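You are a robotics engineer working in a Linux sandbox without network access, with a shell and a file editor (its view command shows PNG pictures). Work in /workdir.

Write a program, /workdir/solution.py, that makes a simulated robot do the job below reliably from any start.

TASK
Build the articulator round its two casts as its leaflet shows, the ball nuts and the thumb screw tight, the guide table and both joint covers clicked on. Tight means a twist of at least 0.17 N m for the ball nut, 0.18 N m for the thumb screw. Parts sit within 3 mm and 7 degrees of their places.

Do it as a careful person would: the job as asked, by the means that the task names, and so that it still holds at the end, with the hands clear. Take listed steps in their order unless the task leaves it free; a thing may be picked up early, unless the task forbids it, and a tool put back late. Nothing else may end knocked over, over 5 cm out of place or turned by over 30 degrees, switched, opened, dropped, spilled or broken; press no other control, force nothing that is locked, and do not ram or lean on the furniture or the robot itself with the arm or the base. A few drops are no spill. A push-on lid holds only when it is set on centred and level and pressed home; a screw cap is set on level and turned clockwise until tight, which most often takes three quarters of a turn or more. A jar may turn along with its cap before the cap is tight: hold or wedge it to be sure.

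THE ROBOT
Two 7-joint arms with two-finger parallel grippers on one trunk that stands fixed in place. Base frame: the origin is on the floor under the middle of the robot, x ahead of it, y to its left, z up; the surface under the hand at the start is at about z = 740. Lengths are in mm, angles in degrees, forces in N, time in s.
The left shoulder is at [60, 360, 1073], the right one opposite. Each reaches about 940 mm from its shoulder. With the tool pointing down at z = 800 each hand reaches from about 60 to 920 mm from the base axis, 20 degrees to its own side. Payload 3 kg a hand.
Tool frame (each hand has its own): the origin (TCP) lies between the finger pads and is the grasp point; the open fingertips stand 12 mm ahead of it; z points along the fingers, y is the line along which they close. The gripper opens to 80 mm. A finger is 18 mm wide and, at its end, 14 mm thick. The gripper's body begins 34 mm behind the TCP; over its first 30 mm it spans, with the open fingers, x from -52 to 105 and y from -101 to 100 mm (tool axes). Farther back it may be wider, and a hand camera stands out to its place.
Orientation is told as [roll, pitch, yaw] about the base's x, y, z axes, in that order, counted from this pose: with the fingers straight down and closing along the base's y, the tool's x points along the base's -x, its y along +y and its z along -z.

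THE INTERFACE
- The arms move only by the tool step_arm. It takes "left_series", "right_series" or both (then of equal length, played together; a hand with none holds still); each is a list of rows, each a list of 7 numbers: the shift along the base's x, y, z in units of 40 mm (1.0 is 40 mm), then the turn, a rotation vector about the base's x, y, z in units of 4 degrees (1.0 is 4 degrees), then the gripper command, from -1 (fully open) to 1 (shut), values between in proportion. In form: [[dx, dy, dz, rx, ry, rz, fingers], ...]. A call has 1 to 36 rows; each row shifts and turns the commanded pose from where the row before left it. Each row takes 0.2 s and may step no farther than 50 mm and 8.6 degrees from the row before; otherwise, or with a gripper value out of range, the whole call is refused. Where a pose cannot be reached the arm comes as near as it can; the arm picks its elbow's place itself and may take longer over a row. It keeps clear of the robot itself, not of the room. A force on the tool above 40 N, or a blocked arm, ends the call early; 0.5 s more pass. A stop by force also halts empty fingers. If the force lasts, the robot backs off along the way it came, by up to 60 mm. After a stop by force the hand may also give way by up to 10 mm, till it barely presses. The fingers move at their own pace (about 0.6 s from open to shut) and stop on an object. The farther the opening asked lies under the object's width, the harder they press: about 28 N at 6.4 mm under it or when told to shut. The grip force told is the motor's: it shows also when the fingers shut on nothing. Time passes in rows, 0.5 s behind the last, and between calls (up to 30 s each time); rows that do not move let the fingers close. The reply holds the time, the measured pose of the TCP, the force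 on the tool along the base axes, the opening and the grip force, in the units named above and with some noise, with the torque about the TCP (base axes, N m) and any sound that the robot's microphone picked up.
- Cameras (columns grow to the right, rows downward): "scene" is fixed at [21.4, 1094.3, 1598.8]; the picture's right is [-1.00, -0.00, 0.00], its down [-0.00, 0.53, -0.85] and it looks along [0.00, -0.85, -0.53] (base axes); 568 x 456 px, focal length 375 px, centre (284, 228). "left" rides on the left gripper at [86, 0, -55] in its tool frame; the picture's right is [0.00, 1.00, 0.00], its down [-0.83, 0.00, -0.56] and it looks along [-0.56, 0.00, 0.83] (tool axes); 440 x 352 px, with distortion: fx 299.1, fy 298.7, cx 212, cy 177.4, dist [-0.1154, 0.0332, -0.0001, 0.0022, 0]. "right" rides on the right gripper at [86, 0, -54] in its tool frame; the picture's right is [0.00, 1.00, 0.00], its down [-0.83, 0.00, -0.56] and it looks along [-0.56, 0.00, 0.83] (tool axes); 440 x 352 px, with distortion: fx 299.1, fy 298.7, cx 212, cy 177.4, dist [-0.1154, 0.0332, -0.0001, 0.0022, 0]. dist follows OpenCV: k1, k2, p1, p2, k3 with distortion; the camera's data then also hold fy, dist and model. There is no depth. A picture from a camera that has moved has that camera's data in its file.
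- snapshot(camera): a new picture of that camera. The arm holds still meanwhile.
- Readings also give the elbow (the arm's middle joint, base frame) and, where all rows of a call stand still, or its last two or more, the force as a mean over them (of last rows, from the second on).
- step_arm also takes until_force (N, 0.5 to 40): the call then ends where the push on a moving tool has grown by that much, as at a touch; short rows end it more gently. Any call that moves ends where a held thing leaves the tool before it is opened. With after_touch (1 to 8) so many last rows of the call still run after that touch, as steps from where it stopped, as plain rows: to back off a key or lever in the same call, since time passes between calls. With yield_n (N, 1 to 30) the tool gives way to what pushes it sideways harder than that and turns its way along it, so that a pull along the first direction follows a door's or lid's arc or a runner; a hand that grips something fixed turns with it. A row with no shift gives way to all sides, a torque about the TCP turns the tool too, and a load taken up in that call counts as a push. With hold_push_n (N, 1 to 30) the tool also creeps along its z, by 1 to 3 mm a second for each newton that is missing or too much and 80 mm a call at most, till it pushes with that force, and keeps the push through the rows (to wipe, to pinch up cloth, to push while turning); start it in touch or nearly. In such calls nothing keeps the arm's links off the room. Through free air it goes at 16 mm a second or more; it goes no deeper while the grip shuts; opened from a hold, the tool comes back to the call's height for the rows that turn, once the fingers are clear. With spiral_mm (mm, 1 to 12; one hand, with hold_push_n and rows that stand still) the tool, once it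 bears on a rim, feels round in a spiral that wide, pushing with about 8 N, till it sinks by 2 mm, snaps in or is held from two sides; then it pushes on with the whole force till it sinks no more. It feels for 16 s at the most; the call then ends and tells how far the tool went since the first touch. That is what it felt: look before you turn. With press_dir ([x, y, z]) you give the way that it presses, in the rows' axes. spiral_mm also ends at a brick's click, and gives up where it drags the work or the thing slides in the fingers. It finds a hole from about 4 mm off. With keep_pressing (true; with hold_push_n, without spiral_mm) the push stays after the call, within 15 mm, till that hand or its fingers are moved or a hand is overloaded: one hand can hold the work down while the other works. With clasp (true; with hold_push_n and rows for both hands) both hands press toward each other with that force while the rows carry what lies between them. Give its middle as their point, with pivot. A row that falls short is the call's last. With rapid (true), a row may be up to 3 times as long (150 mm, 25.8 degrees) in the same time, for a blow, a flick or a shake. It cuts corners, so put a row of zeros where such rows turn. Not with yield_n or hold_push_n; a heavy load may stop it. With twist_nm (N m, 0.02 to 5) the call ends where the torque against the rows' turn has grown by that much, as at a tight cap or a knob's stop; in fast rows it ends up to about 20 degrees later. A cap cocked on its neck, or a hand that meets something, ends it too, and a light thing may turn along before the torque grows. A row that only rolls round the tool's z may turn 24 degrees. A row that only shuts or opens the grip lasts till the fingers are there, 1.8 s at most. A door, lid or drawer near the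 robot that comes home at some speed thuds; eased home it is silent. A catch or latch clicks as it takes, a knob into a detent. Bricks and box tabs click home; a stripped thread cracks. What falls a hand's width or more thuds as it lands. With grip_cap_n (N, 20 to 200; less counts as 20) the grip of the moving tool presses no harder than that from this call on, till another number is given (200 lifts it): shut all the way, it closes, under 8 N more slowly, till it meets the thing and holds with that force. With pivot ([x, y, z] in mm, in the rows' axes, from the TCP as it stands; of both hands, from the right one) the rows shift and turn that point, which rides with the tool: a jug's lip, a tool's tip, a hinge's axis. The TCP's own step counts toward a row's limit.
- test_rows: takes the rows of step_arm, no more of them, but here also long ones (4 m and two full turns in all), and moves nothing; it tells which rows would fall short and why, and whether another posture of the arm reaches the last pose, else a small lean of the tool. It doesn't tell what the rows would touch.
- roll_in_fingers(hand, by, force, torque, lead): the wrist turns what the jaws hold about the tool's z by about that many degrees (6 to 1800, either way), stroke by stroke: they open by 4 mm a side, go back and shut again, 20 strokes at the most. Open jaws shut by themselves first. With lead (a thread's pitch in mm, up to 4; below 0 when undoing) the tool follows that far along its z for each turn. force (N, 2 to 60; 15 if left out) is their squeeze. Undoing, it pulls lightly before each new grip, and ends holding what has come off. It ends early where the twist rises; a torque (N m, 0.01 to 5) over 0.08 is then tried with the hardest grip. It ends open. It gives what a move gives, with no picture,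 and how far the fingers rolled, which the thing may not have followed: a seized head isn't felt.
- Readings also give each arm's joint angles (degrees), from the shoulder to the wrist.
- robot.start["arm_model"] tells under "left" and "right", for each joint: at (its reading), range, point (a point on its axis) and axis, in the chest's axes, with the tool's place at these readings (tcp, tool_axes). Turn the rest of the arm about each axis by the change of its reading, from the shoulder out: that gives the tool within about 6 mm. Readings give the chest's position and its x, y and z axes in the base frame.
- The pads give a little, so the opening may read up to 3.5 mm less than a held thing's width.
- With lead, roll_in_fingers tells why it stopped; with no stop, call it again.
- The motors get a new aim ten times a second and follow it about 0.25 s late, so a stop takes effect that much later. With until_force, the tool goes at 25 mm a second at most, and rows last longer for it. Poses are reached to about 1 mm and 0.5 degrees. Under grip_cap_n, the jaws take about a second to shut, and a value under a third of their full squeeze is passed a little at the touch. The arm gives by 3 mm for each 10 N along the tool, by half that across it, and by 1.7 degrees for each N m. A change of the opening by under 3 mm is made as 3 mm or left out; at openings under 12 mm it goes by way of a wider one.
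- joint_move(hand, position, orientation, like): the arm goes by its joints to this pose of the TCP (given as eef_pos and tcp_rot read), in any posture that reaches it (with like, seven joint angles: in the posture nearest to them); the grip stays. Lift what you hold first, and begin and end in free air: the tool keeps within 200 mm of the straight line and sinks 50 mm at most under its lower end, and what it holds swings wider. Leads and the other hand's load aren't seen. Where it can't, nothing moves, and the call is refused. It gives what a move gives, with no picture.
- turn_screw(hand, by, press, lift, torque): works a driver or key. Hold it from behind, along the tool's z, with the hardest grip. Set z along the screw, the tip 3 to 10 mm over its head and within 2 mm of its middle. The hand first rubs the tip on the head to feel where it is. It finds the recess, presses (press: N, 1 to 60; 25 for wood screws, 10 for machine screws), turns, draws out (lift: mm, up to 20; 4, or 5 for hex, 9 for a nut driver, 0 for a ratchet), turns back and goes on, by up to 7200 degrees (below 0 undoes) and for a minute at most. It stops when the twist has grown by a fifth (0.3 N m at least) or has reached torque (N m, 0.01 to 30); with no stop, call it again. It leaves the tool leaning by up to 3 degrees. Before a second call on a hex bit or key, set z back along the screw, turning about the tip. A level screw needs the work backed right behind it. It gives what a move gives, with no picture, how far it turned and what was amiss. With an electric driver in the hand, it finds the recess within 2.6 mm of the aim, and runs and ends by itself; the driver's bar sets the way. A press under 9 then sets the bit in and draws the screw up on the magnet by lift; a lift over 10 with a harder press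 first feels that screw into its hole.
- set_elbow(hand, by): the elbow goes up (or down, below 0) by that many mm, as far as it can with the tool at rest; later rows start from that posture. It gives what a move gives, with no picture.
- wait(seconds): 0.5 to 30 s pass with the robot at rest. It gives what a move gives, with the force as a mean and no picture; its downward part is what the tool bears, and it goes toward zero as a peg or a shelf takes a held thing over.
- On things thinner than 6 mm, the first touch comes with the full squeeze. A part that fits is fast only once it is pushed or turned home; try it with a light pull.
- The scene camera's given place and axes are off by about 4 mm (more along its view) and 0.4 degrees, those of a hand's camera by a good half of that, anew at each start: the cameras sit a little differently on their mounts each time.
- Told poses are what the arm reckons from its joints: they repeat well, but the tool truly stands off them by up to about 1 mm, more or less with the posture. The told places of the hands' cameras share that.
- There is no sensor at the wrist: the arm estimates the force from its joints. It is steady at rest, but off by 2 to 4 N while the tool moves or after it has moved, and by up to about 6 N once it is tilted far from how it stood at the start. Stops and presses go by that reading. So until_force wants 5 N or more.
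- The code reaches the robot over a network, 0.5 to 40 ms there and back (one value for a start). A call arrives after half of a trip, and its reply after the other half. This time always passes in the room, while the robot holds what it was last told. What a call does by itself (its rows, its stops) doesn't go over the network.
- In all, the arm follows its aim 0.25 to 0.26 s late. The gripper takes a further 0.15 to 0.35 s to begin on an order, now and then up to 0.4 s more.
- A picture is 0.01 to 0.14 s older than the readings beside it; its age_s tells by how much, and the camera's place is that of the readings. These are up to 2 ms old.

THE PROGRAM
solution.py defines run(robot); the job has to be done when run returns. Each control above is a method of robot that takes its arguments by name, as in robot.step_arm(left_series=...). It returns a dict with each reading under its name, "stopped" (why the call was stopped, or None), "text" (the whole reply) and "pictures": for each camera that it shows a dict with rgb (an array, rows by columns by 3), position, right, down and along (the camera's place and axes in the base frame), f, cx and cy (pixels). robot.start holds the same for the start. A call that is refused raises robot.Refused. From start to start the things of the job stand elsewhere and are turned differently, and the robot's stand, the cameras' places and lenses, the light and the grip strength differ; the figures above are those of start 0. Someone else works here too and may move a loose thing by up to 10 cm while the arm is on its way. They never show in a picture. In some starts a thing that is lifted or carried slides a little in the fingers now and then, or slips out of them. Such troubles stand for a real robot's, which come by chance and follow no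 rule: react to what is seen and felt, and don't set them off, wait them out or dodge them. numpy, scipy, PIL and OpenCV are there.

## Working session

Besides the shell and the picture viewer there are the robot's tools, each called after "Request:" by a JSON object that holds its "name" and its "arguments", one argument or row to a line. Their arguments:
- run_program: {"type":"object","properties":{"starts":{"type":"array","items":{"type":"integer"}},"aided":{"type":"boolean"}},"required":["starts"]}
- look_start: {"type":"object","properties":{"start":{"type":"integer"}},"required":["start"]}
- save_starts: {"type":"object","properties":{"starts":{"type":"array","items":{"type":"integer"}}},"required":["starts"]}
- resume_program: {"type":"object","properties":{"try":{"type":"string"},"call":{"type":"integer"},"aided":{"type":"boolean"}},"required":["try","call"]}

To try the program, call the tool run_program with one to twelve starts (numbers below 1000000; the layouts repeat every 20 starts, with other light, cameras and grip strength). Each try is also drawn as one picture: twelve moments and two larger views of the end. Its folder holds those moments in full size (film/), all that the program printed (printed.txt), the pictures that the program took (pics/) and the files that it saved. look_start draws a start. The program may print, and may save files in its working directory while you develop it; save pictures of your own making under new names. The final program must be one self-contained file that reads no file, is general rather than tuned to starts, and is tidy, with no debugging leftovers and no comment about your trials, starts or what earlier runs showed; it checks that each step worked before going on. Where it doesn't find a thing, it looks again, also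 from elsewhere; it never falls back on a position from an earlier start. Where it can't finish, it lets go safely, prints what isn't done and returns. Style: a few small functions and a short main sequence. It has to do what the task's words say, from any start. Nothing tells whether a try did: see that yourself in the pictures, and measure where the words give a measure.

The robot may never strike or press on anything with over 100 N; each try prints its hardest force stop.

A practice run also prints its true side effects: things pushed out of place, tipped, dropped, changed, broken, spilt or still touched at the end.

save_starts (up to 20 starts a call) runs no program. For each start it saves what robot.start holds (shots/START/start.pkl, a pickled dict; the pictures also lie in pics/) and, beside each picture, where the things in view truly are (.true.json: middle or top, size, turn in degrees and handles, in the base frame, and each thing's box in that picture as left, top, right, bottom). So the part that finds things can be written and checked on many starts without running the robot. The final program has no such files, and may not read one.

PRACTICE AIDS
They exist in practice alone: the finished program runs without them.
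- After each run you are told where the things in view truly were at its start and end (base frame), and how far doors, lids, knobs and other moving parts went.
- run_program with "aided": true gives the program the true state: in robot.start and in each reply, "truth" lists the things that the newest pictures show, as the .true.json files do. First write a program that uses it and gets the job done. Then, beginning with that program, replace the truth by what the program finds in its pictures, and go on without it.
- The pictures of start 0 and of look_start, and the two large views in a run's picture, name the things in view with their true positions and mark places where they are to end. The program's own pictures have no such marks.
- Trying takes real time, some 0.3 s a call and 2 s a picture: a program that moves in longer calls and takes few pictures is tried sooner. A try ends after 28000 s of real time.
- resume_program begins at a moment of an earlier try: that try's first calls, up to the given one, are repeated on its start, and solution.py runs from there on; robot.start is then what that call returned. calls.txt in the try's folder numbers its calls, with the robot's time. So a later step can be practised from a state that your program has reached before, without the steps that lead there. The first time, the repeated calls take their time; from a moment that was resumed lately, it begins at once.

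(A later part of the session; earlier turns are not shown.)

```bash
cd /workdir && ls && ls src dev && wc -l src/*
```

```text
dev
old
pics
runs
shots
solution.py
src
start0
tab.py
v
dev:
build.py
cal005.pkl
cal006.pkl
calall.pkl
calall.py
cmp.py
data.py
ed.py
exp1.py
exp10.py
exp11.py
exp12.py
exp13.py
exp14.py
exp15.py
exp2.py
exp3.py
exp4.py
exp5.py
exp6.py
exp7.py
exp8.py
exp9.py
expbase.py
fing.py
geo.py
hooks.py
last.py
lg.sh
logv.py
m1.py
m2.py
m3.py
mosaic.py
rec.py
seq.py
shapefit.py
sheet.py
show.py
sv.py
t_all.py
t_asm.py
t_att.py
t_cal2.py
t_chart.py
t_conf.py
t_find.py
t_g.py
t_g2.py
t_guess.py
t_hand.py
t_insp.py
t_joint.py
t_leaf.py
t_mem.py
t_nut.py
t_obs.py
t_pin.py
t_plan.py
t_reg.py
t_reg2.py
t_regr.py
t_rel.py
t_steady.py
t_sv.py
t_sw.py
t_tip.py
t_tw.py
t_uc.py
t_ver.py
t_yaw.py
worlds
xlib.py

src:
10_geometry.py
20_parts.py
25_kinds.py
30_vision.py
35_search.py
40_arm.py
50_bench.py
60_plan.py
70_look.py
75_carry.py
77_fasten.py
80_main.py
  254 src/10_geometry.py
  110 src/20_parts.py
   63 src/25_kinds.py
  158 src/30_vision.py
  235 src/35_search.py
  219 src/40_arm.py
  119 src/50_bench.py
  169 src/60_plan.py
  133 src/70_look.py
  101 src/75_carry.py
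  135 src/77_fasten.py
  138 src/80_main.py
 1834 total
```

```bash
cd /workdir && cat src/77_fasten.py src/80_main.py
```

```text
# ---------------------------------------------------------------- fastening

MOST_PUSH = 29  # N
HALF_STROKE = 135
PRESS = 5.5  # mm that the hand is told to go deeper, for a push of about 10 N
MOST_SAG = 1.8  # mm that the fingers may slide down what they turn
TIGHT = 0.22  # N m
FREE_TURN, MOST_TURN = 2070, 3300  # degrees that a thread surely runs freely, and at most


def press_on(arm, snaps):
    """Presses down harder and harder until one more snap has been heard. Returns whether it has."""
    start = shift(z=arm.pose[2, 3] - arm.aim[2, 3]) @ arm.aim
    for depth in range(5, 20):
        if arm.snaps == snaps and norm(arm.reading('ft_force')) < MOST_PUSH:
            arm.follow([shift(z=-depth) @ start] * 2)
    return arm.snaps > snaps


def click_home(arm, part, snaps):
    """Presses the pinched part home; failing that, with the shut fingertips on its top."""
    if not press_on(arm, snaps):
        let_go(arm)
        arm.set_fingers(0)
        top = tool_pose(carry(part.pose, UP * (part.kind.shape.bounds[1, 2] + FINGERTIP)), heading_of(arm.aim))
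        arm.move(shift(z=8) @ top)
        arm.move(shift(z=-6) @ top, stride=2, until_force=8)
        press_on(arm, snaps)
    if not arm.snaps + arm.other.snaps:
        raise Setback('it has not clicked')


class Thread:
    """Turns a pinched nut or screw down its thread of 1 mm pitch. The hand bears down on it to hold the work on the bench."""

    def __init__(self, bench, arm, part):
        self.bench, self.arm, self.part = bench, arm, part
        self.top = np.r_[arm.aim[:2, 3], max(arm.pose[2, 3], (part.pose @ arm.grip.tool)[2, 3] - 0.3)]
        self.travel, self.turned, self.drags = bench.misfit(part)[0], 0, 0
        self.strokes = 0  # since the last new grip, which may have undone it a little
        self.slips, self.twists, self.swings = [], [], []

    @property
    def place(self):
        return self.top - UP * min(self.turned / 360, self.travel)

    @property
    def sag(self):
        return self.place[2] - self.arm.pose[2, 3]

    @property
    def stroke_left(self):
        return self.arm.heading(self.arm.aim) - self.arm.middle(self.arm.aim) + HALF_STROKE

    def twist_exceeds(self, twist, counts):
        """Single readings are noisy and offset, so means of the last few are weighed against those of the free run."""
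        free = [0, *self.twists[:14]]
        offset, noise = np.clip(np.median(free) + 0.01, -0.3, 0.15), np.clip(np.std(free), 0.05, 0.1)
        return any(np.mean(self.twists[-count:]) - offset > twist + 2 * noise / np.sqrt(count)
                   for count in counts if count <= len(self.twists))

    @property
    def dragging(self):
        return len(self.swings) > 1 and max(self.swings[-2:]) <= -1.5 and sum(self.swings[-2:]) <= -7

    @property
    def tight(self):
        """It takes more than the wanted twist to make the fingers slip, or to drag the articulator along from a fresh grip."""
        dragged = self.drags > 2 or self.dragging and self.twist_exceeds(0.12, [4])
        slipping = sum(self.slips[-30:]) > 4 and (self.sag > MOST_SAG or self.strokes > 3)
        return dragged or slipping or self.twist_exceeds(TIGHT, range(2, min(self.strokes, 12) + 1))

    def bear_down(self, depth):
        self.arm.follow([tool_pose(self.place - UP * depth, heading_of(self.arm.aim))])

    def roll(self, degrees, **options):
        count = int(abs(degrees) / 23) + 1
        return self.arm.follow([self.arm.aim @ turn('z', degrees * (k + 1) / count) for k in range(count)], **options)

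    def watch(self):
        """Takes note of how the articulator has shifted since the last look. Returns how far it has turned."""
        bench, picture = self.bench, self.arm.look()
        shape, before, others = assembled(bench.built).shape, bench.base.pose, bench.others(*bench.built)
        pose = spun(before, self.top, swing(shape, before, self.top, picture, others))
        pose = fit(shape, pose, [picture], (2, 2, 0.01, 0.01, 0.01, 2), others, pivot=shift(*self.top))
        bench.note(bench.base, pose)
        return wrap(yaw_of(pose) - yaw_of(before))

    def regrip(self):
        self.strokes = 0
        self.bear_down(0)
        self.arm.set_fingers(self.arm.grip.width + 11)
        drift = (self.bench.base.pose @ self.part.seat)[:2, 3] - self.top[:2]
        self.top[:2] += drift * (norm(drift) > 2)
        self.bear_down(-0.6)
        self.roll(self.stroke_left - 2 * HALF_STROKE)
        if abs(self.arm.set_fingers(0) - self.arm.grip.width + 1) > 3:
            raise Setback('the fingers lost it while screwing')

    def advance(self, degrees, **options):
        """One stroke. Returns whether it showed any sign of binding."""
        if self.stroke_left < 5 or self.sag > MOST_SAG or self.dragging:
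            self.regrip()
        depth = PRESS + 1.5 * bool(self.drags)
        if abs(self.place[2] - depth - self.arm.aim[2, 3]) > 0.5:
            self.bear_down(depth)
        stroke, sag = self.stroke_left, self.sag
        stopped = self.roll(min(degrees, stroke), **options)
        self.turned += stroke - self.stroke_left
        self.strokes += 1
        slipped = self.sag > sag + 0.7 + degrees / 100 or degrees < 20 and self.sag > MOST_SAG
        self.slips.append(slipped)
        self.twists.append(self.arm.reading('torque')[2])
        self.swings.append(self.watch())
        self.drags += self.dragging
        return stopped or slipped or self.swings[-1] <= -1.5 or self.twist_exceeds(0.03, [1])

    def tighten(self, free_turn):
        """Long strokes over the free part of the thread; short ones toward its end and after any sign of binding."""
        wary = 0
        while not self.tight:
            if self.turned > MOST_TURN:
                raise Setback('it does not get tight')
            if wary or self.turned > free_turn - 15:
                binding = self.advance(7 if wary else 12)
            else:
                binding = self.advance(min(free_turn - self.turned, 2 * HALF_STROKE), twist_nm=0.35)
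            wary = 2 if binding else max(wary - 1, 0)


def allow_for_drag(arm, part):
    """The thumb screw will drag the casts clockwise within their play, so the held plate turns them the other way first."""
    arm.follow([spun(arm.aim, part.centre, yaw) for yaw in (2, 4, 6, 7, 7, 7, 5, 4)])


# ---------------------------------------------------------------- the job

EASY = 8  # the cost up to which a way of taking a part is good enough


def put_aside(bench, part):
    planner = Planner(bench, part, aside=True)
    arm = fetch(bench, planner, *need(planner.taking(), 'no hand can get at it'))
    set_down(bench, planner, arm)
    let_go(arm)


def boxed_in(bench, part):
    """Whether a part would be much harder to get at once the articulator has grown beside it."""
    if part.pose is None:
        return False
    later = Planner(bench, part, True, bench.obstacles_to_come(part)).taking()[0]
    return later > EASY and later > Planner(bench, part, True).taking()[0] + 4


def in_the_way(bench, part):
    """The loose parts that lie on a part, lean against it or leave the fingers no room beside it."""
    touching = [other for other in bench.neighbours(part, 1.5) if other.kind.shape.radius < part.kind.shape.radius]
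    cost = Planner(bench, part, True).taking()[0]
    if touching or cost < 2 * EASY:
        return touching
    return [other for other in bench.neighbours(part, 100) if other.kind is not PIN
            and Planner(bench, part, True, bench.obstacles(part, other)).taking()[0] < min(cost - EASY, 2 * EASY)][:1]


def make_room(bench, part):
    """Clears the way to a part, and moves it to an easier place if it can't go straight to its seat."""
    for other in in_the_way(bench, part):
        persist(bench, put_aside, other)
    if not Planner(bench, part).taking()[1]:
        put_aside(bench, part)


def install(bench, part):
    """Brings a part to its seat, unless it is there already, and fastens it."""
    sitting, planner = bench.sits(part), Planner(bench, part)
    arm, grip = need(planner.taking(), 'no hand can get at it')
    placer = arm.other if planner.turns_over(grip) else arm
    if bench.gauge is not placer:
        inspect(bench, placer)
    snaps = placer.snaps
    fetch(bench, planner, arm, grip)
    if not sitting:
        set_down(bench, Planner(bench, part), placer)
    placer.held, part.attached = None, part.kind in THREADED
    if part.kind in THREADED:
        Thread(bench, placer, part).tighten(0 if sitting else FREE_TURN)
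    elif part.kind in CLICKED:
        click_home(placer, part, snaps)
    elif part.kind is UPPER_PLATE:
        allow_for_drag(placer, part)
    let_go(placer)


def verify(bench, part):
    """Looks whether a part that has just been built in sits in its place."""
    kind, part.pose, part.built = part.kind, bench.base.pose @ part.seat, True
    pictures, others = inspect(bench, bench.arms[0]), bench.others(part)
    part.pose = refit(kind, part.pose, pictures, others)
    if not kind.proud:
        part.pose = settle(kind.shape, part.pose, pictures, others, part.pose[2, 3])
    part.built = bench.sits(part) and credit(kind, part.pose, pictures, others) > 0.1
    if not part.built:
        raise Setback('it does not sit in its place')


def build_in(bench, part):
    if not bench.gauge:
        inspect(bench, bench.arms[0])
    if not bench.sits(part):
        make_room(bench, part)
    if part.kind.proud or not bench.sits(part):
        install(bench, part)
    verify(bench, part)


def free_hands(bench):
    """After a setback: sets down what a hand still holds, opens the hands and lifts them."""
    for arm in sorted(bench.arms, key=lambda arm: bool(arm.held)):
        if arm.parked:
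            continue
        part = arm.held
        try:
            if part and arm.set_fingers(0, part.kind.squeeze) > 2:
                set_down(bench, Planner(bench, part, aside=True), arm)
        except Setback as setback:
            print(f'Setting the {part.kind.name} down: {setback}.')
        if arm.held:
            part.pose = shift(*arm.pose[:2, 3]) @ resting(part.kind.shape, 0, 0)
        let_go(arm)


def persist(bench, step, part, tries=6):
    """Takes a step with a part. After a setback it looks for what went missing and tries again."""
    missing = None
    for arm in bench.arms:
        arm.troubles, arm.snaps = [], 0
    for _ in range(tries):
        try:
            for thing in (bench.base, part):
                if thing is missing or thing.pose is None:
                    relocate(bench, thing)
                if thing.pose is None:
                    raise Setback(f'the {thing.kind.name} is nowhere to be seen', thing)
            missing = None
            return part.built or step(bench, part)
        except Setback as setback:
            print(f'{part.kind.name.capitalize()}: {setback}.')
            if not isinstance(setback, Replan):
                missing, bench.gauge = setback.missing or part, None
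                bench.arms[0].troubles.append(bench.arms[0].goal)
            free_hands(bench)
    raise Setback(f'gave up on the {part.kind.name}')


def run(robot):
    left, right = Arm(robot, 'left'), Arm(robot, 'right')
    left.other, right.other = right, left
    bench = Bench([left, right])
    try:
        persist(bench, None, bench.base)
        for part in bench.parts:
            if boxed_in(bench, part):
                persist(bench, put_aside, part)
        for part in bench.parts:
            persist(bench, build_in, part)
        park(bench, bench.arms[0])
    except Setback as setback:
        print(f'Stopped: {setback}.')
    undone = [part.kind.name for part in bench.parts if not part.built]
    print(f'Not done: {", ".join(undone)}.' if undone else 'The articulator is built.')
```

```bash
cd /workdir && cat src/40_arm.py
```

```text
# ---------------------------------------------------------------- the arms

DOWN = frame(np.diag([-1.0, 1.0, -1.0]))
WIDE = 80.0
FINGERTIP, WRIST = 12.0, 207.0  # mm ahead of and behind the TCP
REACH = 710.0
LIMB_RADIUS = 65.0
EASY_POSTURE = [-45, -23, 0, 152, 0, 51, -45]


class Setback(Exception):
    """A step did not go as planned. It may name a thing that has to be looked for."""

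    def __init__(self, reason, missing=None):
        super().__init__(reason)
        self.missing = missing


class Replan(Setback):
    """Nothing is missing, but a thing lies otherwise than it seemed."""


@lru_cache(maxsize=None)
def finger_shape(opening):
    shape = Shape(3)
    for side in (-1, 1):
        shape.box((-10, 10), (side * (opening / 2 - 0.5), side * (opening / 2 + 15)), (-8, 11.5))
        shape.solid([(x, side * (opening / 2 + y), z) for x in (-12, 12) for y, z in ((6, -6), (17, -5), (14, -37), (28, -37))])
    return shape


@lru_cache(maxsize=None)
def hand_shape(opening):
    """Fingers, body, the box at its side, the camera, its stalk, and the wrist."""
    shape = Shape(3).join(finger_shape(opening), np.zeros(3))
    shape.solid([(side * x, y, z) for side in (-1, 1) for y in (-103, 103) for x, z in ((20, -34), (30, -100), (25, -130))])
    shape.box((-53, -20), (-20, 20), (-88, -43))
    shape.solid([(x, y, z) for y in (-15, 15) for x, z in ((73, -61), (97, -45), (114, -69), (90, -86))])
    shape.solid([(x, y, z) for y in (-6, 6) for x, z in ((25, -83), (25, -99), (85, -60), (85, -76))])
    return shape.prism(circle(47, count=12), -260, -98, (0, 0))


def pad_edges():
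    """The dark finger pads' outline as the hand's camera sees it, with the gripper wide open."""
    shape = Shape(1)
    for side in ((1, 1, 1), (1, -1, 1)):
        for line in ([(8.7, 48.5, 9.88), (8.7, 41.2, 9.7)], [(8.7, 49.46, 8.5), (8.7, 49.51, -2.8)],
                     [(7, 49.4, -4.36), (-7, 48.43, -5.35)], [(-8.7, 47.5, -5.45), (-8.7, 41.3, -5.26)]):
            shape.edge(np.array(line) * side)
    return shape


def lean_of(pose):
    """The rotation vector that takes a tool from pointing straight down to its direction."""
    axis = np.cross(-UP, pose[:3, 2])
    return unit(axis) * np.arctan2(norm(axis), -pose[2, 2])


def heading_of(pose):
    return yaw_of(moved(pose, np.r_[0, 0, 0, -lean_of(pose)]) @ DOWN)


def tool_pose(origin, heading, lean=(0, 0, 0)):
    return moved(turn('z', heading) @ DOWN, np.r_[origin, lean])


class Arm:
    def __init__(self, robot, side):
        self.robot, self.side, self.sign = robot, side, 1 if side == 'left' else -1
        self.reply, self.opening = robot.start, WIDE
        self.aim, self.goal, self.readings, self.troubles = self.pose, self.pose, 3, []
        self.other, self.held, self.grip, self.snaps, self.cramped = None, None, None, 0, False
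        self.rest = tool_pose((330, 640 * self.sign, 1010), 0)
        self.shoulder = np.add(robot.start['chest position'], robot.start['arm_model'][side]['point'][0])
        data = robot.start['pictures'][side]
        axes = Rotation.from_matrix(np.c_[data['right'], data['down'], data['along']]).as_matrix()
        self.mount = inv(self.pose) @ frame(axes, data['position'])

    def reading(self, name):
        return np.array(self.reply[f'{self.side}_{name}'])

    @property
    def pose(self):
        axes = Rotation.from_euler('xyz', self.reading('tcp_rot'), degrees=True).as_matrix()
        return frame(axes, self.reading('eef_pos')) @ DOWN

    @property
    def width(self):
        return float(self.reading('grip_width'))

    @property
    def parked(self):
        return apart(self.aim, self.rest)[0] < 20

    @property
    def windup(self):
        return abs(self.reading('joint angles')[2])

    def look(self):
        data = self.robot.snapshot(camera=self.side)['pictures'][self.side]
        return Picture(data, self.pose, self.mount, finger_shape(round(self.width)))

    def calibrate(self, pictures):
        """Finds how the camera sits on its mount from where the open finger pads show in the pictures' mean."""
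        rgb = sum(np.float32(picture.data['rgb']) for picture in pictures) / len(pictures)
        mean, pads = Picture({**pictures[0].data, 'rgb': rgb}, np.eye(4), self.mount, None), pad_edges()
        across = np.arange(-7, 7.1, 0.5)
        steps = np.array(list(itertools.product(across, across, range(-14, 15)))) @ self.mount[:3, :3].T
        slope = norm(np.stack(np.gradient(cv2.GaussianBlur(mean.rgb.mean(-1), (0, 0), 1)), -1))
        best = np.argmax([np.sqrt(sample(slope, mean.project(pads.edges[::2, :3] + some[:, None])[0]).clip(0)).sum(1)
                          for some in np.split(steps, len(across))])
        seen = fit(pads, shift(*steps[best]), [mean], (9, 9, 9, 0.01, 0.01, 1), pivot=frame(self.mount[:3, :3]))
        self.mount = inv(seen) @ self.mount
        for picture in pictures:
            picture.pose = picture.tool @ self.mount

    def wrist(self, pose):
        """The wrist's place, counted from the shoulder."""
        return pose[:3, 3] - WRIST * pose[:3, 2] - self.shoulder

    def stretch(self, pose):
        """How far the arm reaches out for a pose, or for the same pose lifted clear of the bench."""
        out = (self.wrist(pose) + np.outer((0, max(BENCH + 255 - pose[2, 3], 0)), UP)) @ pose[:3, :3]
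        return np.hypot(out[:, 2], norm(out[:, :2]) - 88).max()

    def forearm(self, pose):
        """Roughly the forearm's direction."""
        return 0.6 * self.wrist(pose) - UP * np.sqrt(max(326 ** 2 - (0.45 * self.stretch(pose)) ** 2, 0))

    def forearm_end(self, pose):
        """The middle of the joint that stands out beside the wrist."""
        axis = pose[:3, 2]
        return pose[:3, 3] - WRIST * axis + 88 * unit(np.cross(axis, np.cross(axis, self.forearm(pose))))

    def middle(self, pose):
        """The heading at which the wrist is in the middle of its range."""
        x, y, _ = Rotation.from_rotvec(-lean_of(pose)).apply(self.forearm(pose))
        return np.degrees(np.arctan2(y, x)) - 45 * self.sign

    def heading(self, pose):
        """The tool's heading, counted through the turns that the wrist allows."""
        middle = self.middle(pose)
        return middle + wrap(heading_of(pose) - middle)

    def strain(self, pose):
        """A cost that grows toward the arm's limits and where it has had trouble, and is infinite beyond the limits."""
        stretch, twist = self.stretch(pose), abs(wrap(heading_of(pose) - self.middle(pose)))
        fold = max(370 - norm(self.wrist(pose)[:2]), 0)
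        if stretch > REACH or twist > 150 or fold > 60:
            return np.inf
        trouble = sum(1 + (np.vdot(pose[:3, :3], goal[:3, :3]) > 2.5) for goal in self.troubles if norm((pose - goal)[:2, 3]) < 25)
        return 0.01 * max(stretch - 620, 0) + (twist / 150) ** 2 + 0.05 * fold + 2.5 * trouble

    def in_reach(self, pose):
        """The pose, drawn toward the shoulder as far as that is needed."""
        inward = unit((self.shoulder - pose[:3, 3])[:2])
        return shift(*inward * 1.1 * max(self.stretch(pose) - REACH, 0)) @ pose

    def line(self, start, end, stride=45.0):
        """The poses from start to end, a row apart and slowing down at both ends."""
        first, last = (np.r_[pose[:3, 3], self.heading(pose), lean_of(pose)] for pose in (start, end))
        change = last - first
        rows = max(norm(change[:3]) / stride, (abs(change[3]) + np.degrees(norm(change[4:]))) / 8.3)
        pace = np.r_[0.4, np.ones(int(rows)), 0.45, 0.15]
        states = first + np.outer(np.cumsum(pace) / pace.sum(), change)
        return [self.in_reach(tool_pose(state[:3], state[3], state[4:])) for state in states[:-1]] + [end]

    def follow(self, poses, **options):
        """Moves through the poses, one a row. Returns why it stopped early, or None."""
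        for first in range(0, len(poses), 36):
            chunk = poses[first:first + 36]
            steps = [step_between(a, b) for a, b in zip([self.aim] + chunk, chunk)]
            rows = [np.r_[step[:3] / 40, np.degrees(step[3:]) / 4, 1 - 2 * self.opening / WIDE].tolist() for step in steps]
            try:
                self.reply = self.robot.step_arm(**{f'{self.side}_series': rows}, **options)
            except self.robot.Refused as refusal:
                raise Setback(f'a move was refused ({refusal})') from refusal
            self.aim = chunk[-1]
            self.snaps += 'snap' in self.reply['text']
            short = 'out of reach' in self.reply['text']
            self.cramped |= short
            stopped = self.reply['stopped'] or short and 'a place was out of reach'
            if stopped or 'hold_push_n' in options:
                self.reckon(afresh=True)
                if stopped and 'asked' not in stopped and 'spiral_mm' not in options:
                    raise Setback(stopped)
                return stopped

    def reckon(self, afresh=False):
        """The commanded pose isn't told, so it is estimated as a running mean of the readings."""
        self.readings = 1 if afresh else min(self.readings + 1, 5)
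        self.aim = moved(self.aim, step_between(self.aim, self.pose) / self.readings)

    def move(self, *goals, stride=45.0, **options):
        """Moves in straight lines; down among the things on the bench slowly, so that an unforeseen touch stays gentle."""
        legs = [self.line(start, end, min(stride, 11) if end[2, 3] < min(start[2, 3] - 5, BENCH + 200) else stride)
                for start, end in zip((self.aim, *goals), goals)]
        self.goal = goals[-1]
        stopped = self.follow(sum(legs, []), **options)
        if not options:
            self.reckon()
        return stopped

    def unwind(self):
        """Brings a parked arm whose shoulder has wound itself up back into an easy posture."""
        try:
            self.reply = self.robot.joint_move(hand=self.side, position=self.rest[:3, 3].tolist(), orientation=[0, 0, 0],
                                               like=EASY_POSTURE)
        except self.robot.Refused as refusal:
            print(f'The {self.side} arm keeps its posture ({refusal}).')
        self.cramped = False
        self.reckon(afresh=True)

    def set_fingers(self, opening, force=200):
        self.opening = float(np.clip(opening, 0, WIDE))
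        self.follow([self.aim], grip_cap_n=force)
        return self.width
```

```bash
cd /workdir && cat src/25_kinds.py src/60_plan.py src/75_carry.py
```

```text
# ---------------------------------------------------------------- the kinds of things

BENCH = 740.0
# Colours as multiples of the bench's grey.
STEEL, WHITE, BLACK = (1.15, 1.15, 1.18), (1.42, 1.38, 1.34), (0.25, 0.25, 0.25)
RED, PINK, BLUE = (1.1, 0.36, 0.33), (1.11, 0.54, 0.6), (0.33, 0.54, 0.88)
YELLOW, MINT, TEAL = (1.19, 0.98, 0.48), (0.86, 1.02, 0.89), (0.34, 0.8, 0.78)
BRASS, WOOD, MAT = (0.91, 0.76, 0.45), (0.9, 0.7, 0.46), (0.29, 0.49, 0.41)


@dataclass(eq=False)
class Kind:
    name: str
    shape: Shape
    colours: list
    period: int = 0         # the turn about z after which it is the same again; 0 if it is round
    holds: tuple = ()       # where to pinch it: x, y, z, the tool's yaw, how far back the TCP stays, the width
    entry: float = 8        # how far above its seat it begins to meet the other parts
    rests: tuple = ((0, 0),)  # the ways it can lie, the usual one first: its turn about x and its height above the bench
    squeeze: float = 200    # the hardest grip that it bears
    proud: float = 0        # how far above its seat it rests until it is screwed or clicked home
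    dark_below: bool = False  # whether its outline is much the same upside down, but its underside has a dark middle

    def apart(self, one, other):
        """How far the thing's middle shifts and by how many degrees it visibly turns between two poses."""
        change, middle = inv(one) @ other, self.shape.middle
        yaw = wrap(yaw_of(change), self.period) if self.period else 0
        return norm(carry(change, middle) - middle), np.hypot(tilt_of(change), yaw)


LOWER_FRAME = Kind('lower frame', lower_frame_shape(), [STEEL], 360)
UPPER_FRAME = Kind('upper frame', upper_frame_shape(), [STEEL], 360,
                   [(0, 18, 5, 90, 8.5, 42), (0, 2, 5, 90, 8.5, 41), (0, 32, 5, 90, 8.5, 43)], 13)
CROSSBAR = Kind('crossbar', crossbar_shape(), [STEEL], 180, [(x, 0, 5, 0, 8.5, 22) for x in (24, -24, 30, -30, 0, 12, -12)], 20)
LOWER_PLATE = Kind('blue plate', lower_plate_shape(), [BLUE], 180, [(0, 0, 5, yaw, 8.5, 57.5) for yaw in range(0, 180, 15)])
UPPER_PLATE = Kind('red plate', upper_plate_shape(), [RED], 180, LOWER_PLATE.holds)
LOWER_CAST = Kind('lower cast', lower_cast_shape(), [YELLOW], 360, [(0, 5, 16, 90, 3, 66), (0, -0.8, 16, 0, 3, 59.5)])
UPPER_CAST = Kind('upper cast', upper_cast_shape(), [WHITE, MINT], 360,
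                  [(0, 0, 28, yaw, 8.8, 55.5) for yaw in (0, 90, 10, -10, 20, -20)])
# The wax cracks if it is squeezed across its arch, so it is taken by its wall.
WAX_WALL = [(22.8, 4, 76), (20.7, -3, 72), (24.8, 12, 79), (18.3, -9.3, 61), (15.5, -13.6, 50), (11.5, -17, 36),
            (7.5, -19.2, 22), (3.5, -20.2, 10), (0, -20.5, 0)]
WAX = Kind('wax bite', wax_shape(), [PINK], 360,
           [(side * x, y, 5, side * yaw, 8, 16) for x, y, yaw in WAX_WALL for side in (1, -1)], squeeze=20)
GUIDE = Kind('guide table', guide_shape(), [WHITE], 0, [(0, 0, 14, 0, 8.5, 30)], 10,
             [(0, 0), (0, 10), (40, 0), (93, 0), (180, 0)], proud=1.2, dark_below=True)
PILLAR = Kind('pillar', pillar_shape(), [BLACK], 0, [(0, 0, 58, 0, 6, 17), (0, 0, 20, 0, 5, 17)], 86,
              [(0, 26), (0, 0), (90, 0)])
NUT = Kind('ball nut', nut_shape(), [BRASS], 0, [(0, 0, 6, 0, 9, 25)], 10, [(0, 0), (90, 0), (127, 0)], proud=5.8)
PIN = Kind('incisal pin', pin_shape(), [RED], 0, [(0, 0, 111, 0, 3, 15), (0, 0, 70, 0, 8, 6)], 88, [(0, 4), (88, 0)])
SCREW = Kind('thumb screw', screw_shape(), [BLACK], 0, [(0, 0, 31, 0, 3, 28), (0, 0, 7, 0, 3, 6), (0, 0, 4, 0, 3, 6)], 18,
             list(itertools.product((180, 65, 93), (0, 10))), proud=6)
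COVER = Kind('joint cover', cover_shape(), [TEAL], 0, [(0, 0, 7, 0, 7.5, 24)], 4, [(0, 0), (90, 0)], proud=1.3)
RACK = Kind('pillar rack', rack_shape(), [WOOD], 180)
THREADED, CLICKED = (NUT, SCREW), (GUIDE, COVER)

# The leaflet's order, with each part's seat in the lower frame's axes.
LEAFLET = [(LOWER_PLATE, (0, 0, 17)), (GUIDE, (*FRONT_HOLE, 8)), (LOWER_CAST, (0, 0, 26)), (WAX, (0, -0.8, 57)),
           (UPPER_CAST, (0, 0, 62.4)), (UPPER_PLATE, (0, 0, 95.4)), *[(PILLAR, (*post, 17)) for post in POSTS],
           (CROSSBAR, (0, 60, 83)), *[(NUT, (*post, 93)) for post in POSTS], (UPPER_FRAME, (0, 0, 104.4)),
           (PIN, (*FRONT_HOLE, 27)), (SCREW, (0, 0, 96.4)), *[(COVER, (*post, 115)) for post in POSTS]]


# ---------------------------------------------------------------- planning

MEETING = np.array([430.0, 0.0, 1000.0])


@dataclass(eq=False)
class Grip:
    tool: np.ndarray  # the tool's pose in the part's axes
    width: float
    lean: float
    cost: float


@lru_cache(maxsize=None)
def grips(kind):
    found = []
    for rank, (x, y, z, yaw, back, width) in enumerate(kind.holds):
        for spin, lean in itertools.product(range(0, 360, 180 if kind.period else 15), range(-175, 181, 5)):
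            tool = shift(x, y, z) @ turn('z', yaw + spin) @ DOWN @ turn('y', lean) @ shift(z=-back)
            askew = abs(wrap(lean, 90))
            found.append(Grip(tool, width, lean, 0.03 * rank + 5 * bool(askew) + 0.05 * askew))
    return found


def clearance(shape, pose, points):
    near = points[norm(points - carry(pose, shape.middle)) < shape.radius + 15]
    return shape.distance(carry(inv(pose), near)).min(initial=15)


def finger_room(shape, pose, grip, points):
    """The hand's margin from a shape between its open fingers and from points around it, and the opening that gives it."""
    openings = [min(round(grip.width + extra), WIDE) for extra in (20, 12, 7)]
    skin = carry(inv(grip.tool), shape.skin)
    return max((min(finger_shape(opening).distance(skin[skin[:, 2] < FINGERTIP]).min() + 0.5,
                    clearance(hand_shape(opening), pose @ grip.tool, points)), opening) for opening in openings)


def crowding(margin):
    return 25 / margin - 2.5 if margin > 0.5 else np.inf


def cheapest(options, extra):
    """The least sum of an option's cost and its extra cost, which is slow to work out; and that option."""
    best = np.inf, None
    for cost, option in sorted(options, key=itemgetter(0)):
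        if cost < best[0]:
            best = min(best, (cost + extra(option), option), key=itemgetter(0))
    return best


def need(choice, reason):
    cost, option = choice
    if cost == np.inf:
        raise Setback(reason)
    return option


def beside_meeting(arm):
    return tool_pose(MEETING + (0, 220 * arm.sign, 0), -30 * arm.sign)


def meeting(giver, grip, receiver, other):
    """The cost and the giver's pose for a handover in which both hands lean alike toward each other."""
    lean = np.arccos(np.clip(grip.tool[:3, 2] @ other.tool[:3, 2], -1, 1)) / 2
    options = []
    for heading in range(0, 360, 10):
        taking = tool_pose(MEETING, heading, (-receiver.sign * lean, 0, 0))
        giving = taking @ inv(other.tool) @ grip.tool
        unlike = norm(giving[:3, 2] - taking[:3, 2] * (1, -1, 1))
        options.append((20 * unlike + giver.strain(giving) + receiver.strain(taking), giving))
    return min(options, key=itemgetter(0))


def route(arm, goal, obstacles):
    """The way to a goal: up, across at the lowest height that is clear, and down."""
    bodies = [(hand_shape(round(arm.width)), np.eye(4)), (hand_shape(arm.opening), np.eye(4))]
    if arm.held:
        bodies[1] = arm.held.kind.shape, inv(arm.grip.tool)
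    for height in np.arange(np.clip(max(arm.aim[2, 3], goal[2, 3]), BENCH + 90, 1060), 1075, 15):
        up, over = (arm.in_reach(raised(pose, height)) for pose in (arm.aim, goal))
        if all(clearance(shape, pose @ offset, obstacles) > 12
               for pose in arm.line(up, over, 25) for shape, offset in bodies):
            break
    return [pose for pose, end in ((up, arm.aim), (over, goal)) if pose[2, 3] > end[2, 3] + 1] + [goal]


class Planner:
    """Chooses the arms and the grips for bringing a part to its seat, or for putting it aside."""

    def __init__(self, bench, part, aside=False, obstacles=None):
        self.part, self.arms, self.aside = part, bench.arms, aside
        self.entry = 24 if aside else part.kind.entry - part.kind.proud
        self.places = bench.spare_places(part) if aside else bench.seats(part)
        self.most_tilt = 50 if aside else 5 if part.kind in THREADED else 21
        self.obstacles = bench.obstacles(part) if obstacles is None else obstacles
        self.rooms, self.passes = {}, {}

    def room(self, pose, grip):
        tool = pose @ grip.tool
        key = (tool.round(2) + 0).tobytes(), grip.width
        if key not in self.rooms:
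            lowest = hand_shape(grip.width).heights(tool)[0]
            beside = self.obstacles[self.obstacles[:, 2] > lowest - 0.5]
            self.rooms[key] = finger_room(self.part.kind.shape, pose, grip, beside) if lowest > BENCH - 1 else (0, WIDE)
        return self.rooms[key]

    def tightness(self, arm, pose, grip):
        forearm_room = norm(self.obstacles - arm.forearm_end(pose @ grip.tool)).min() - LIMB_RADIUS
        return crowding(min(self.room(pose, grip)[0], forearm_room / 2))

    def final_tilt(self, grip):
        return tilt_of(self.places[0] @ grip.tool @ DOWN)

    def turns_over(self, grip):
        return self.final_tilt(grip) > 60

    def placing(self, arm, grip):
        """The cost and the best of the places for an arm that holds the part in a grip."""
        if self.final_tilt(grip) > self.most_tilt:
            return np.inf, None
        return cheapest([(arm.strain(place @ grip.tool), place) for place in self.places],
                        lambda place: self.tightness(arm, place, grip))

    def passing(self, grip, receiver, giver=None):
        """The cost and the grip with which the receiver best takes the part over from the other hand."""
        hand = carry(grip.tool, hand_shape(grip.width).skin)

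        def extra(other):
            cost = crowding(finger_room(self.part.kind.shape, np.eye(4), other, hand)[0]) + self.fouling(other)
            if cost < np.inf:
                cost += self.placing(receiver, other)[0] + (meeting(giver, grip, receiver, other)[0] if giver else 0)
            return cost
        return cheapest([(other.cost + 5 * abs(other.tool[:3, 1] @ grip.tool[:3, 1]), other)
                         for other in grips(self.part.kind) if other.lean % 180 == 0 and self.final_tilt(other) < 1], extra)

    def fouling(self, grip):
        return 0 if clearance(hand_shape(grip.width + 6), grip.tool, self.part.kind.shape.skin) > -0.8 else np.inf

    def takings(self):
        """The grips that suit the way the part lies, each raised so that the hand stays above what it lies on."""
        floor = self.part.kind.shape.heights(self.part.pose)[0]
        for grip in grips(self.part.kind):
            tool = self.part.pose @ grip.tool
            tilt, skew = tilt_of(tool @ DOWN), abs(tool[2, 1])
            if tilt < 50 and skew < 0.35:
                lift = max(floor + 1.5 - hand_shape(grip.width).heights(tool)[0], 0)
                if lift < 4.5:
                    yield replace(grip, tool=inv(self.part.pose) @ shift(z=lift) @ tool,
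                                  cost=grip.cost + 0.1 * tilt + 20 * skew + lift)

    def onward(self, arm, grip):
        """The cost of getting the part to its place from a grip, by way of the other hand if it must be turned over."""
        if not self.turns_over(grip):
            return self.placing(arm, grip)[0]
        key = arm, grip.width, grip.lean
        if key not in self.passes:
            self.passes[key] = self.passing(grip, arm.other)[0]
        return self.passes[key]

    def taking(self):
        """The cost, and the arm and grip with which to pick the part up. The arm at work is preferred."""
        def extra(option):
            arm, grip = option
            cost = self.tightness(arm, self.part.pose, grip) + self.fouling(grip)
            return cost + self.onward(arm, grip) if cost < np.inf else cost
        return cheapest([(grip.cost + arm.strain(self.part.pose @ grip.tool) + rank, (arm, grip))
                         for grip in self.takings() for rank, arm in enumerate(self.arms)], extra)


# ---------------------------------------------------------------- taking and setting down

def pinch(arm, part, grip):
    """Shuts the fingers on a part, and takes note of how it sits between them."""
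    if abs(arm.set_fingers(0, part.kind.squeeze) - grip.width + 1) > 3.5:
        arm.set_fingers(grip.width + 12)
        raise Setback('the fingers missed it')
    arm.held, arm.grip = part, grip


def note_grip(arm, pose):
    """Takes note of the held part's pose. The pads' grooves align a round part and partly centre it."""
    tool = inv(pose) @ arm.pose
    if not arm.held.kind.period:
        x, _, z = carry(inv(arm.grip.tool), tool[:3, 3])
        tool = arm.grip.tool @ shift(x * arm.grip.width / 50, 0, z)
    arm.grip = replace(arm.grip, tool=tool)


def close_in(arm, *goals):
    if arm.move(*goals, until_force=10) and apart(arm.pose, goals[-1])[0] > 1.5 and arm.move(goals[-1], until_force=10):
        raise Setback('the hand met something on its way')


def pick(bench, planner, arm, grip):
    part = planner.part
    arm.opening = planner.room(part.pose, grip)[1]
    pictures = look_from(bench, arm, [shift(z=65) @ part.pose @ grip.tool])
    recheck(bench, part, pictures)
    if part.kind not in (PILLAR, PIN):
        reconsider(bench, part, pictures)
    close_in(arm, shift(z=50) @ part.pose @ grip.tool, part.pose @ grip.tool)
    recheck(bench, part, pictures + [arm.look()])
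    if apart(arm.pose, part.pose @ grip.tool)[0] > 1.2:
        arm.move(part.pose @ grip.tool)
    pinch(arm, part, grip)
    part.pose = refit(part.kind, part.pose, [arm.look()], bench.others(part))
    note_grip(arm, part.pose)


def hand_over(bench, planner, giver):
    """Turns the held part over by passing it to the other hand."""
    receiver, part, shape = giver.other, giver.held, giver.held.kind.shape
    grip = need(planner.passing(giver.grip, receiver, giver), 'the other hand can get no hold of it')
    giving = meeting(giver, giver.grip, receiver, grip)[1]
    travel(bench, giver, beside_meeting(giver))
    giver.move(giving)
    regard(giver, giver.look())
    pose, fingers = giver.pose @ inv(giver.grip.tool), [(finger_shape(giver.grip.width), giver.pose)]
    receiver.opening = finger_room(shape, pose, grip, carry(giver.pose, hand_shape(giver.grip.width).skin))[1]
    receiver.move(beside_meeting(receiver), pose @ grip.tool @ shift(z=-45))
    pictures = []
    for freedom in ((2, 2, 2, 0.01, 0.01, 0.01), (3, 3, 3, 0.5, 0.5, 0.5)):
        pictures.append(receiver.look())
        pose = fit(shape, pose, pictures, freedom, fingers, pivot=pose @ grip.tool)
        close_in(receiver, pose @ grip.tool)
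    pinch(receiver, part, grip)
    note_grip(receiver, pose)
    giver.held = None
    giver.set_fingers(giver.grip.width + 14)
    giver.move(giver.aim @ shift(z=-70), beside_meeting(giver), stride=30)
    park(bench, giver)
    receiver.move(beside_meeting(receiver))
    return receiver


def fetch(bench, planner, arm, grip):
    """Picks the part up. Returns the arm that then holds it the right way up."""
    pick(bench, planner, arm, grip)
    return hand_over(bench, planner, arm) if planner.turns_over(grip) else arm


def set_down(bench, planner, arm):
    """Carries the held part over its place and lowers it until it rests there. If it catches, it is tried a little aside."""
    part, entry = arm.held, planner.entry
    place = need(planner.placing(arm, arm.grip), 'it cannot be set down from this grip')
    picture, = look_from(bench, arm, [shift(z=entry + 12) @ place @ arm.grip.tool])
    regard(arm, picture)
    if not planner.aside:
        confirm_frame(bench, arm, picture)
    goal, slack = place @ arm.grip.tool, np.clip(entry / 4, 2, 8)
    arm.move(shift(z=entry + 3) @ goal, stride=4)
    for attempt, offset in enumerate([(0, 0), (0, 0), *circle(1.4, count=6)[[0, 3, 1, 4, 2, 5]]]):
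        if attempt > 1:
            arm.move(shift(z=2) @ arm.aim, raised(shift(*offset) @ goal, arm.aim[2, 3] + 2), stride=2)
        arm.move(shift(*offset, -5) @ goal, stride=2 if entry < 22 else 5, until_force=12 if attempt else 8)
        if arm.pose[2, 3] < goal[2, 3] + slack:
            break
    if not -3.5 < arm.pose[2, 3] - goal[2, 3] < slack:
        raise Setback('it does not come to rest in its place')
    part.pose, arm.held = place, None


def let_go(arm):
    """Takes the push off the hand, so that it doesn't drop when the fingers open, and draws it back."""
    arm.follow([shift(z=arm.pose[2, 3] - arm.aim[2, 3]) @ arm.aim])
    arm.held = None
    arm.set_fingers(max(arm.width + 7, arm.opening))
    arm.move(arm.in_reach(shift(z=45) @ arm.aim), stride=15)
```

```bash
cd /workdir && cat dev/exp15.py; cat dev/lg.sh; cat dev/build.py; ls runs | tail -30
```

```text
def _run(robot):
    left, right = Arm(robot, 'left'), Arm(robot, 'right'); left.other, right.other = right, left
    bench = Bench([left, right]); persist(bench, None, bench.base)
    for p in bench.parts[:2]: persist(bench, build_in, p)
    part = min(bench.parts[-2:], key=lambda p: p.pose[0, 3]); part.pose = part.pose @ shift(z=12.9) @ turn('x', 180)
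    G['reconsider'] = lambda *a: None
    persist(bench, put_aside, part); relocate(bench, part); persist(bench, put_aside, part)
#!/bin/bash
# lg.sh RUN FROM TO [extra-exclude]  : compact log between two call numbers
awk -v a=$2 -v b=$3 '{n=substr($1,2)+0} n>=a && n<=b' /workdir/runs/$1/log.txt | grep -v "unwound\|free_hands\|relocate\| t R\|confirm\|# hardest press[^;]* N$\|${4:-zzzz}" | sed 's/^\[\([0-9]*\) [0-9]*s \(p[0-9]*\)\] */\1 \2 /; s/  */ /g; s/\[ /[/g; s/ \]/]/g; s/; the commanded.*//; s/, approached as far as the arm can//' | cut -c1-170
"""build.py            dev build;  build.py final;  build.py RUN_DIR CALL [STOP]   dev build resuming at a checkpoint"""
import sys,glob,pickle,base64,zlib
def records(path):
    with open(path,'rb') as f:
        while True:
            try: yield pickle.load(f)
            except EOFError: return
if __name__=='__main__':
    s=''.join(open(f).read() for f in sorted(glob.glob('/workdir/src/*.py'))); a=sys.argv[1:]; R=None
    if len(a)>1:
        S=[c for c in records(f'/workdir/runs/{a[0]}/checks.pkl') if c['n']==int(a[1])][0]; st=pickle.load(open('/workdir/shots/0/start.pkl','rb'))
        S.update(arm_model=st['arm_model'],pictures={h:{k:v for k,v in st['pictures'][h].items() if k!='rgb'} for h in ('left','right')},stop=int(a[2]) if a[2:] else 0)
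        R=base64.b64encode(zlib.compress(pickle.dumps(S))).decode()
    if a!=['final']: s+=open('/workdir/dev/hooks.py').read()+f'RESUME = {R!r}\n'
    compile(s,'solution.py','exec'); exec(s,{'__name__':'builtins'}); open('/workdir/solution.py','w').write(s); print(len(s.split('\n')),'lines')
036_start139
036_start141
036_start146
036_start148
036_start150
036_start152
036_start155
036_start156
037_start200
037_start201
037_start202
037_start203
037_start204
037_start205
037_start206
037_start207
037_start213
037_start217
037_start218
037_start219
038_start201
038_start205
038_start207
038_start213
038_start218
038_start219
038_start227
038_start243
039_start205
039_start243
```

```bash
cd /workdir && ls runs/039_start205; grep -n -i -E "snap|pop|force stop|above 40|stopped" runs/039_start205/log.txt | grep -v snapshot | cut -c1-330 | head -20
```

```text
calls.txt
checks.pkl
film
film.png
joints.pkl
log.txt
looks.pkl
pics
printed.txt
solution.py
22:[79 157s p30]    # stopped in row 2 (right hand): the force on the tool passed its limit at 40 N (the readings are from after the stop)
23:[79 157s p30] !! Guide table: stopped in row 2 (right hand): the force on the tool passed its limit at 40 N (the readings are from after the stop); the commanded pose is now the measured one.
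32:[115 246s p41]    # heard: snap
34:[116 247s p41]    # heard: pop
35:[117 248s p41]    # heard: snap
```

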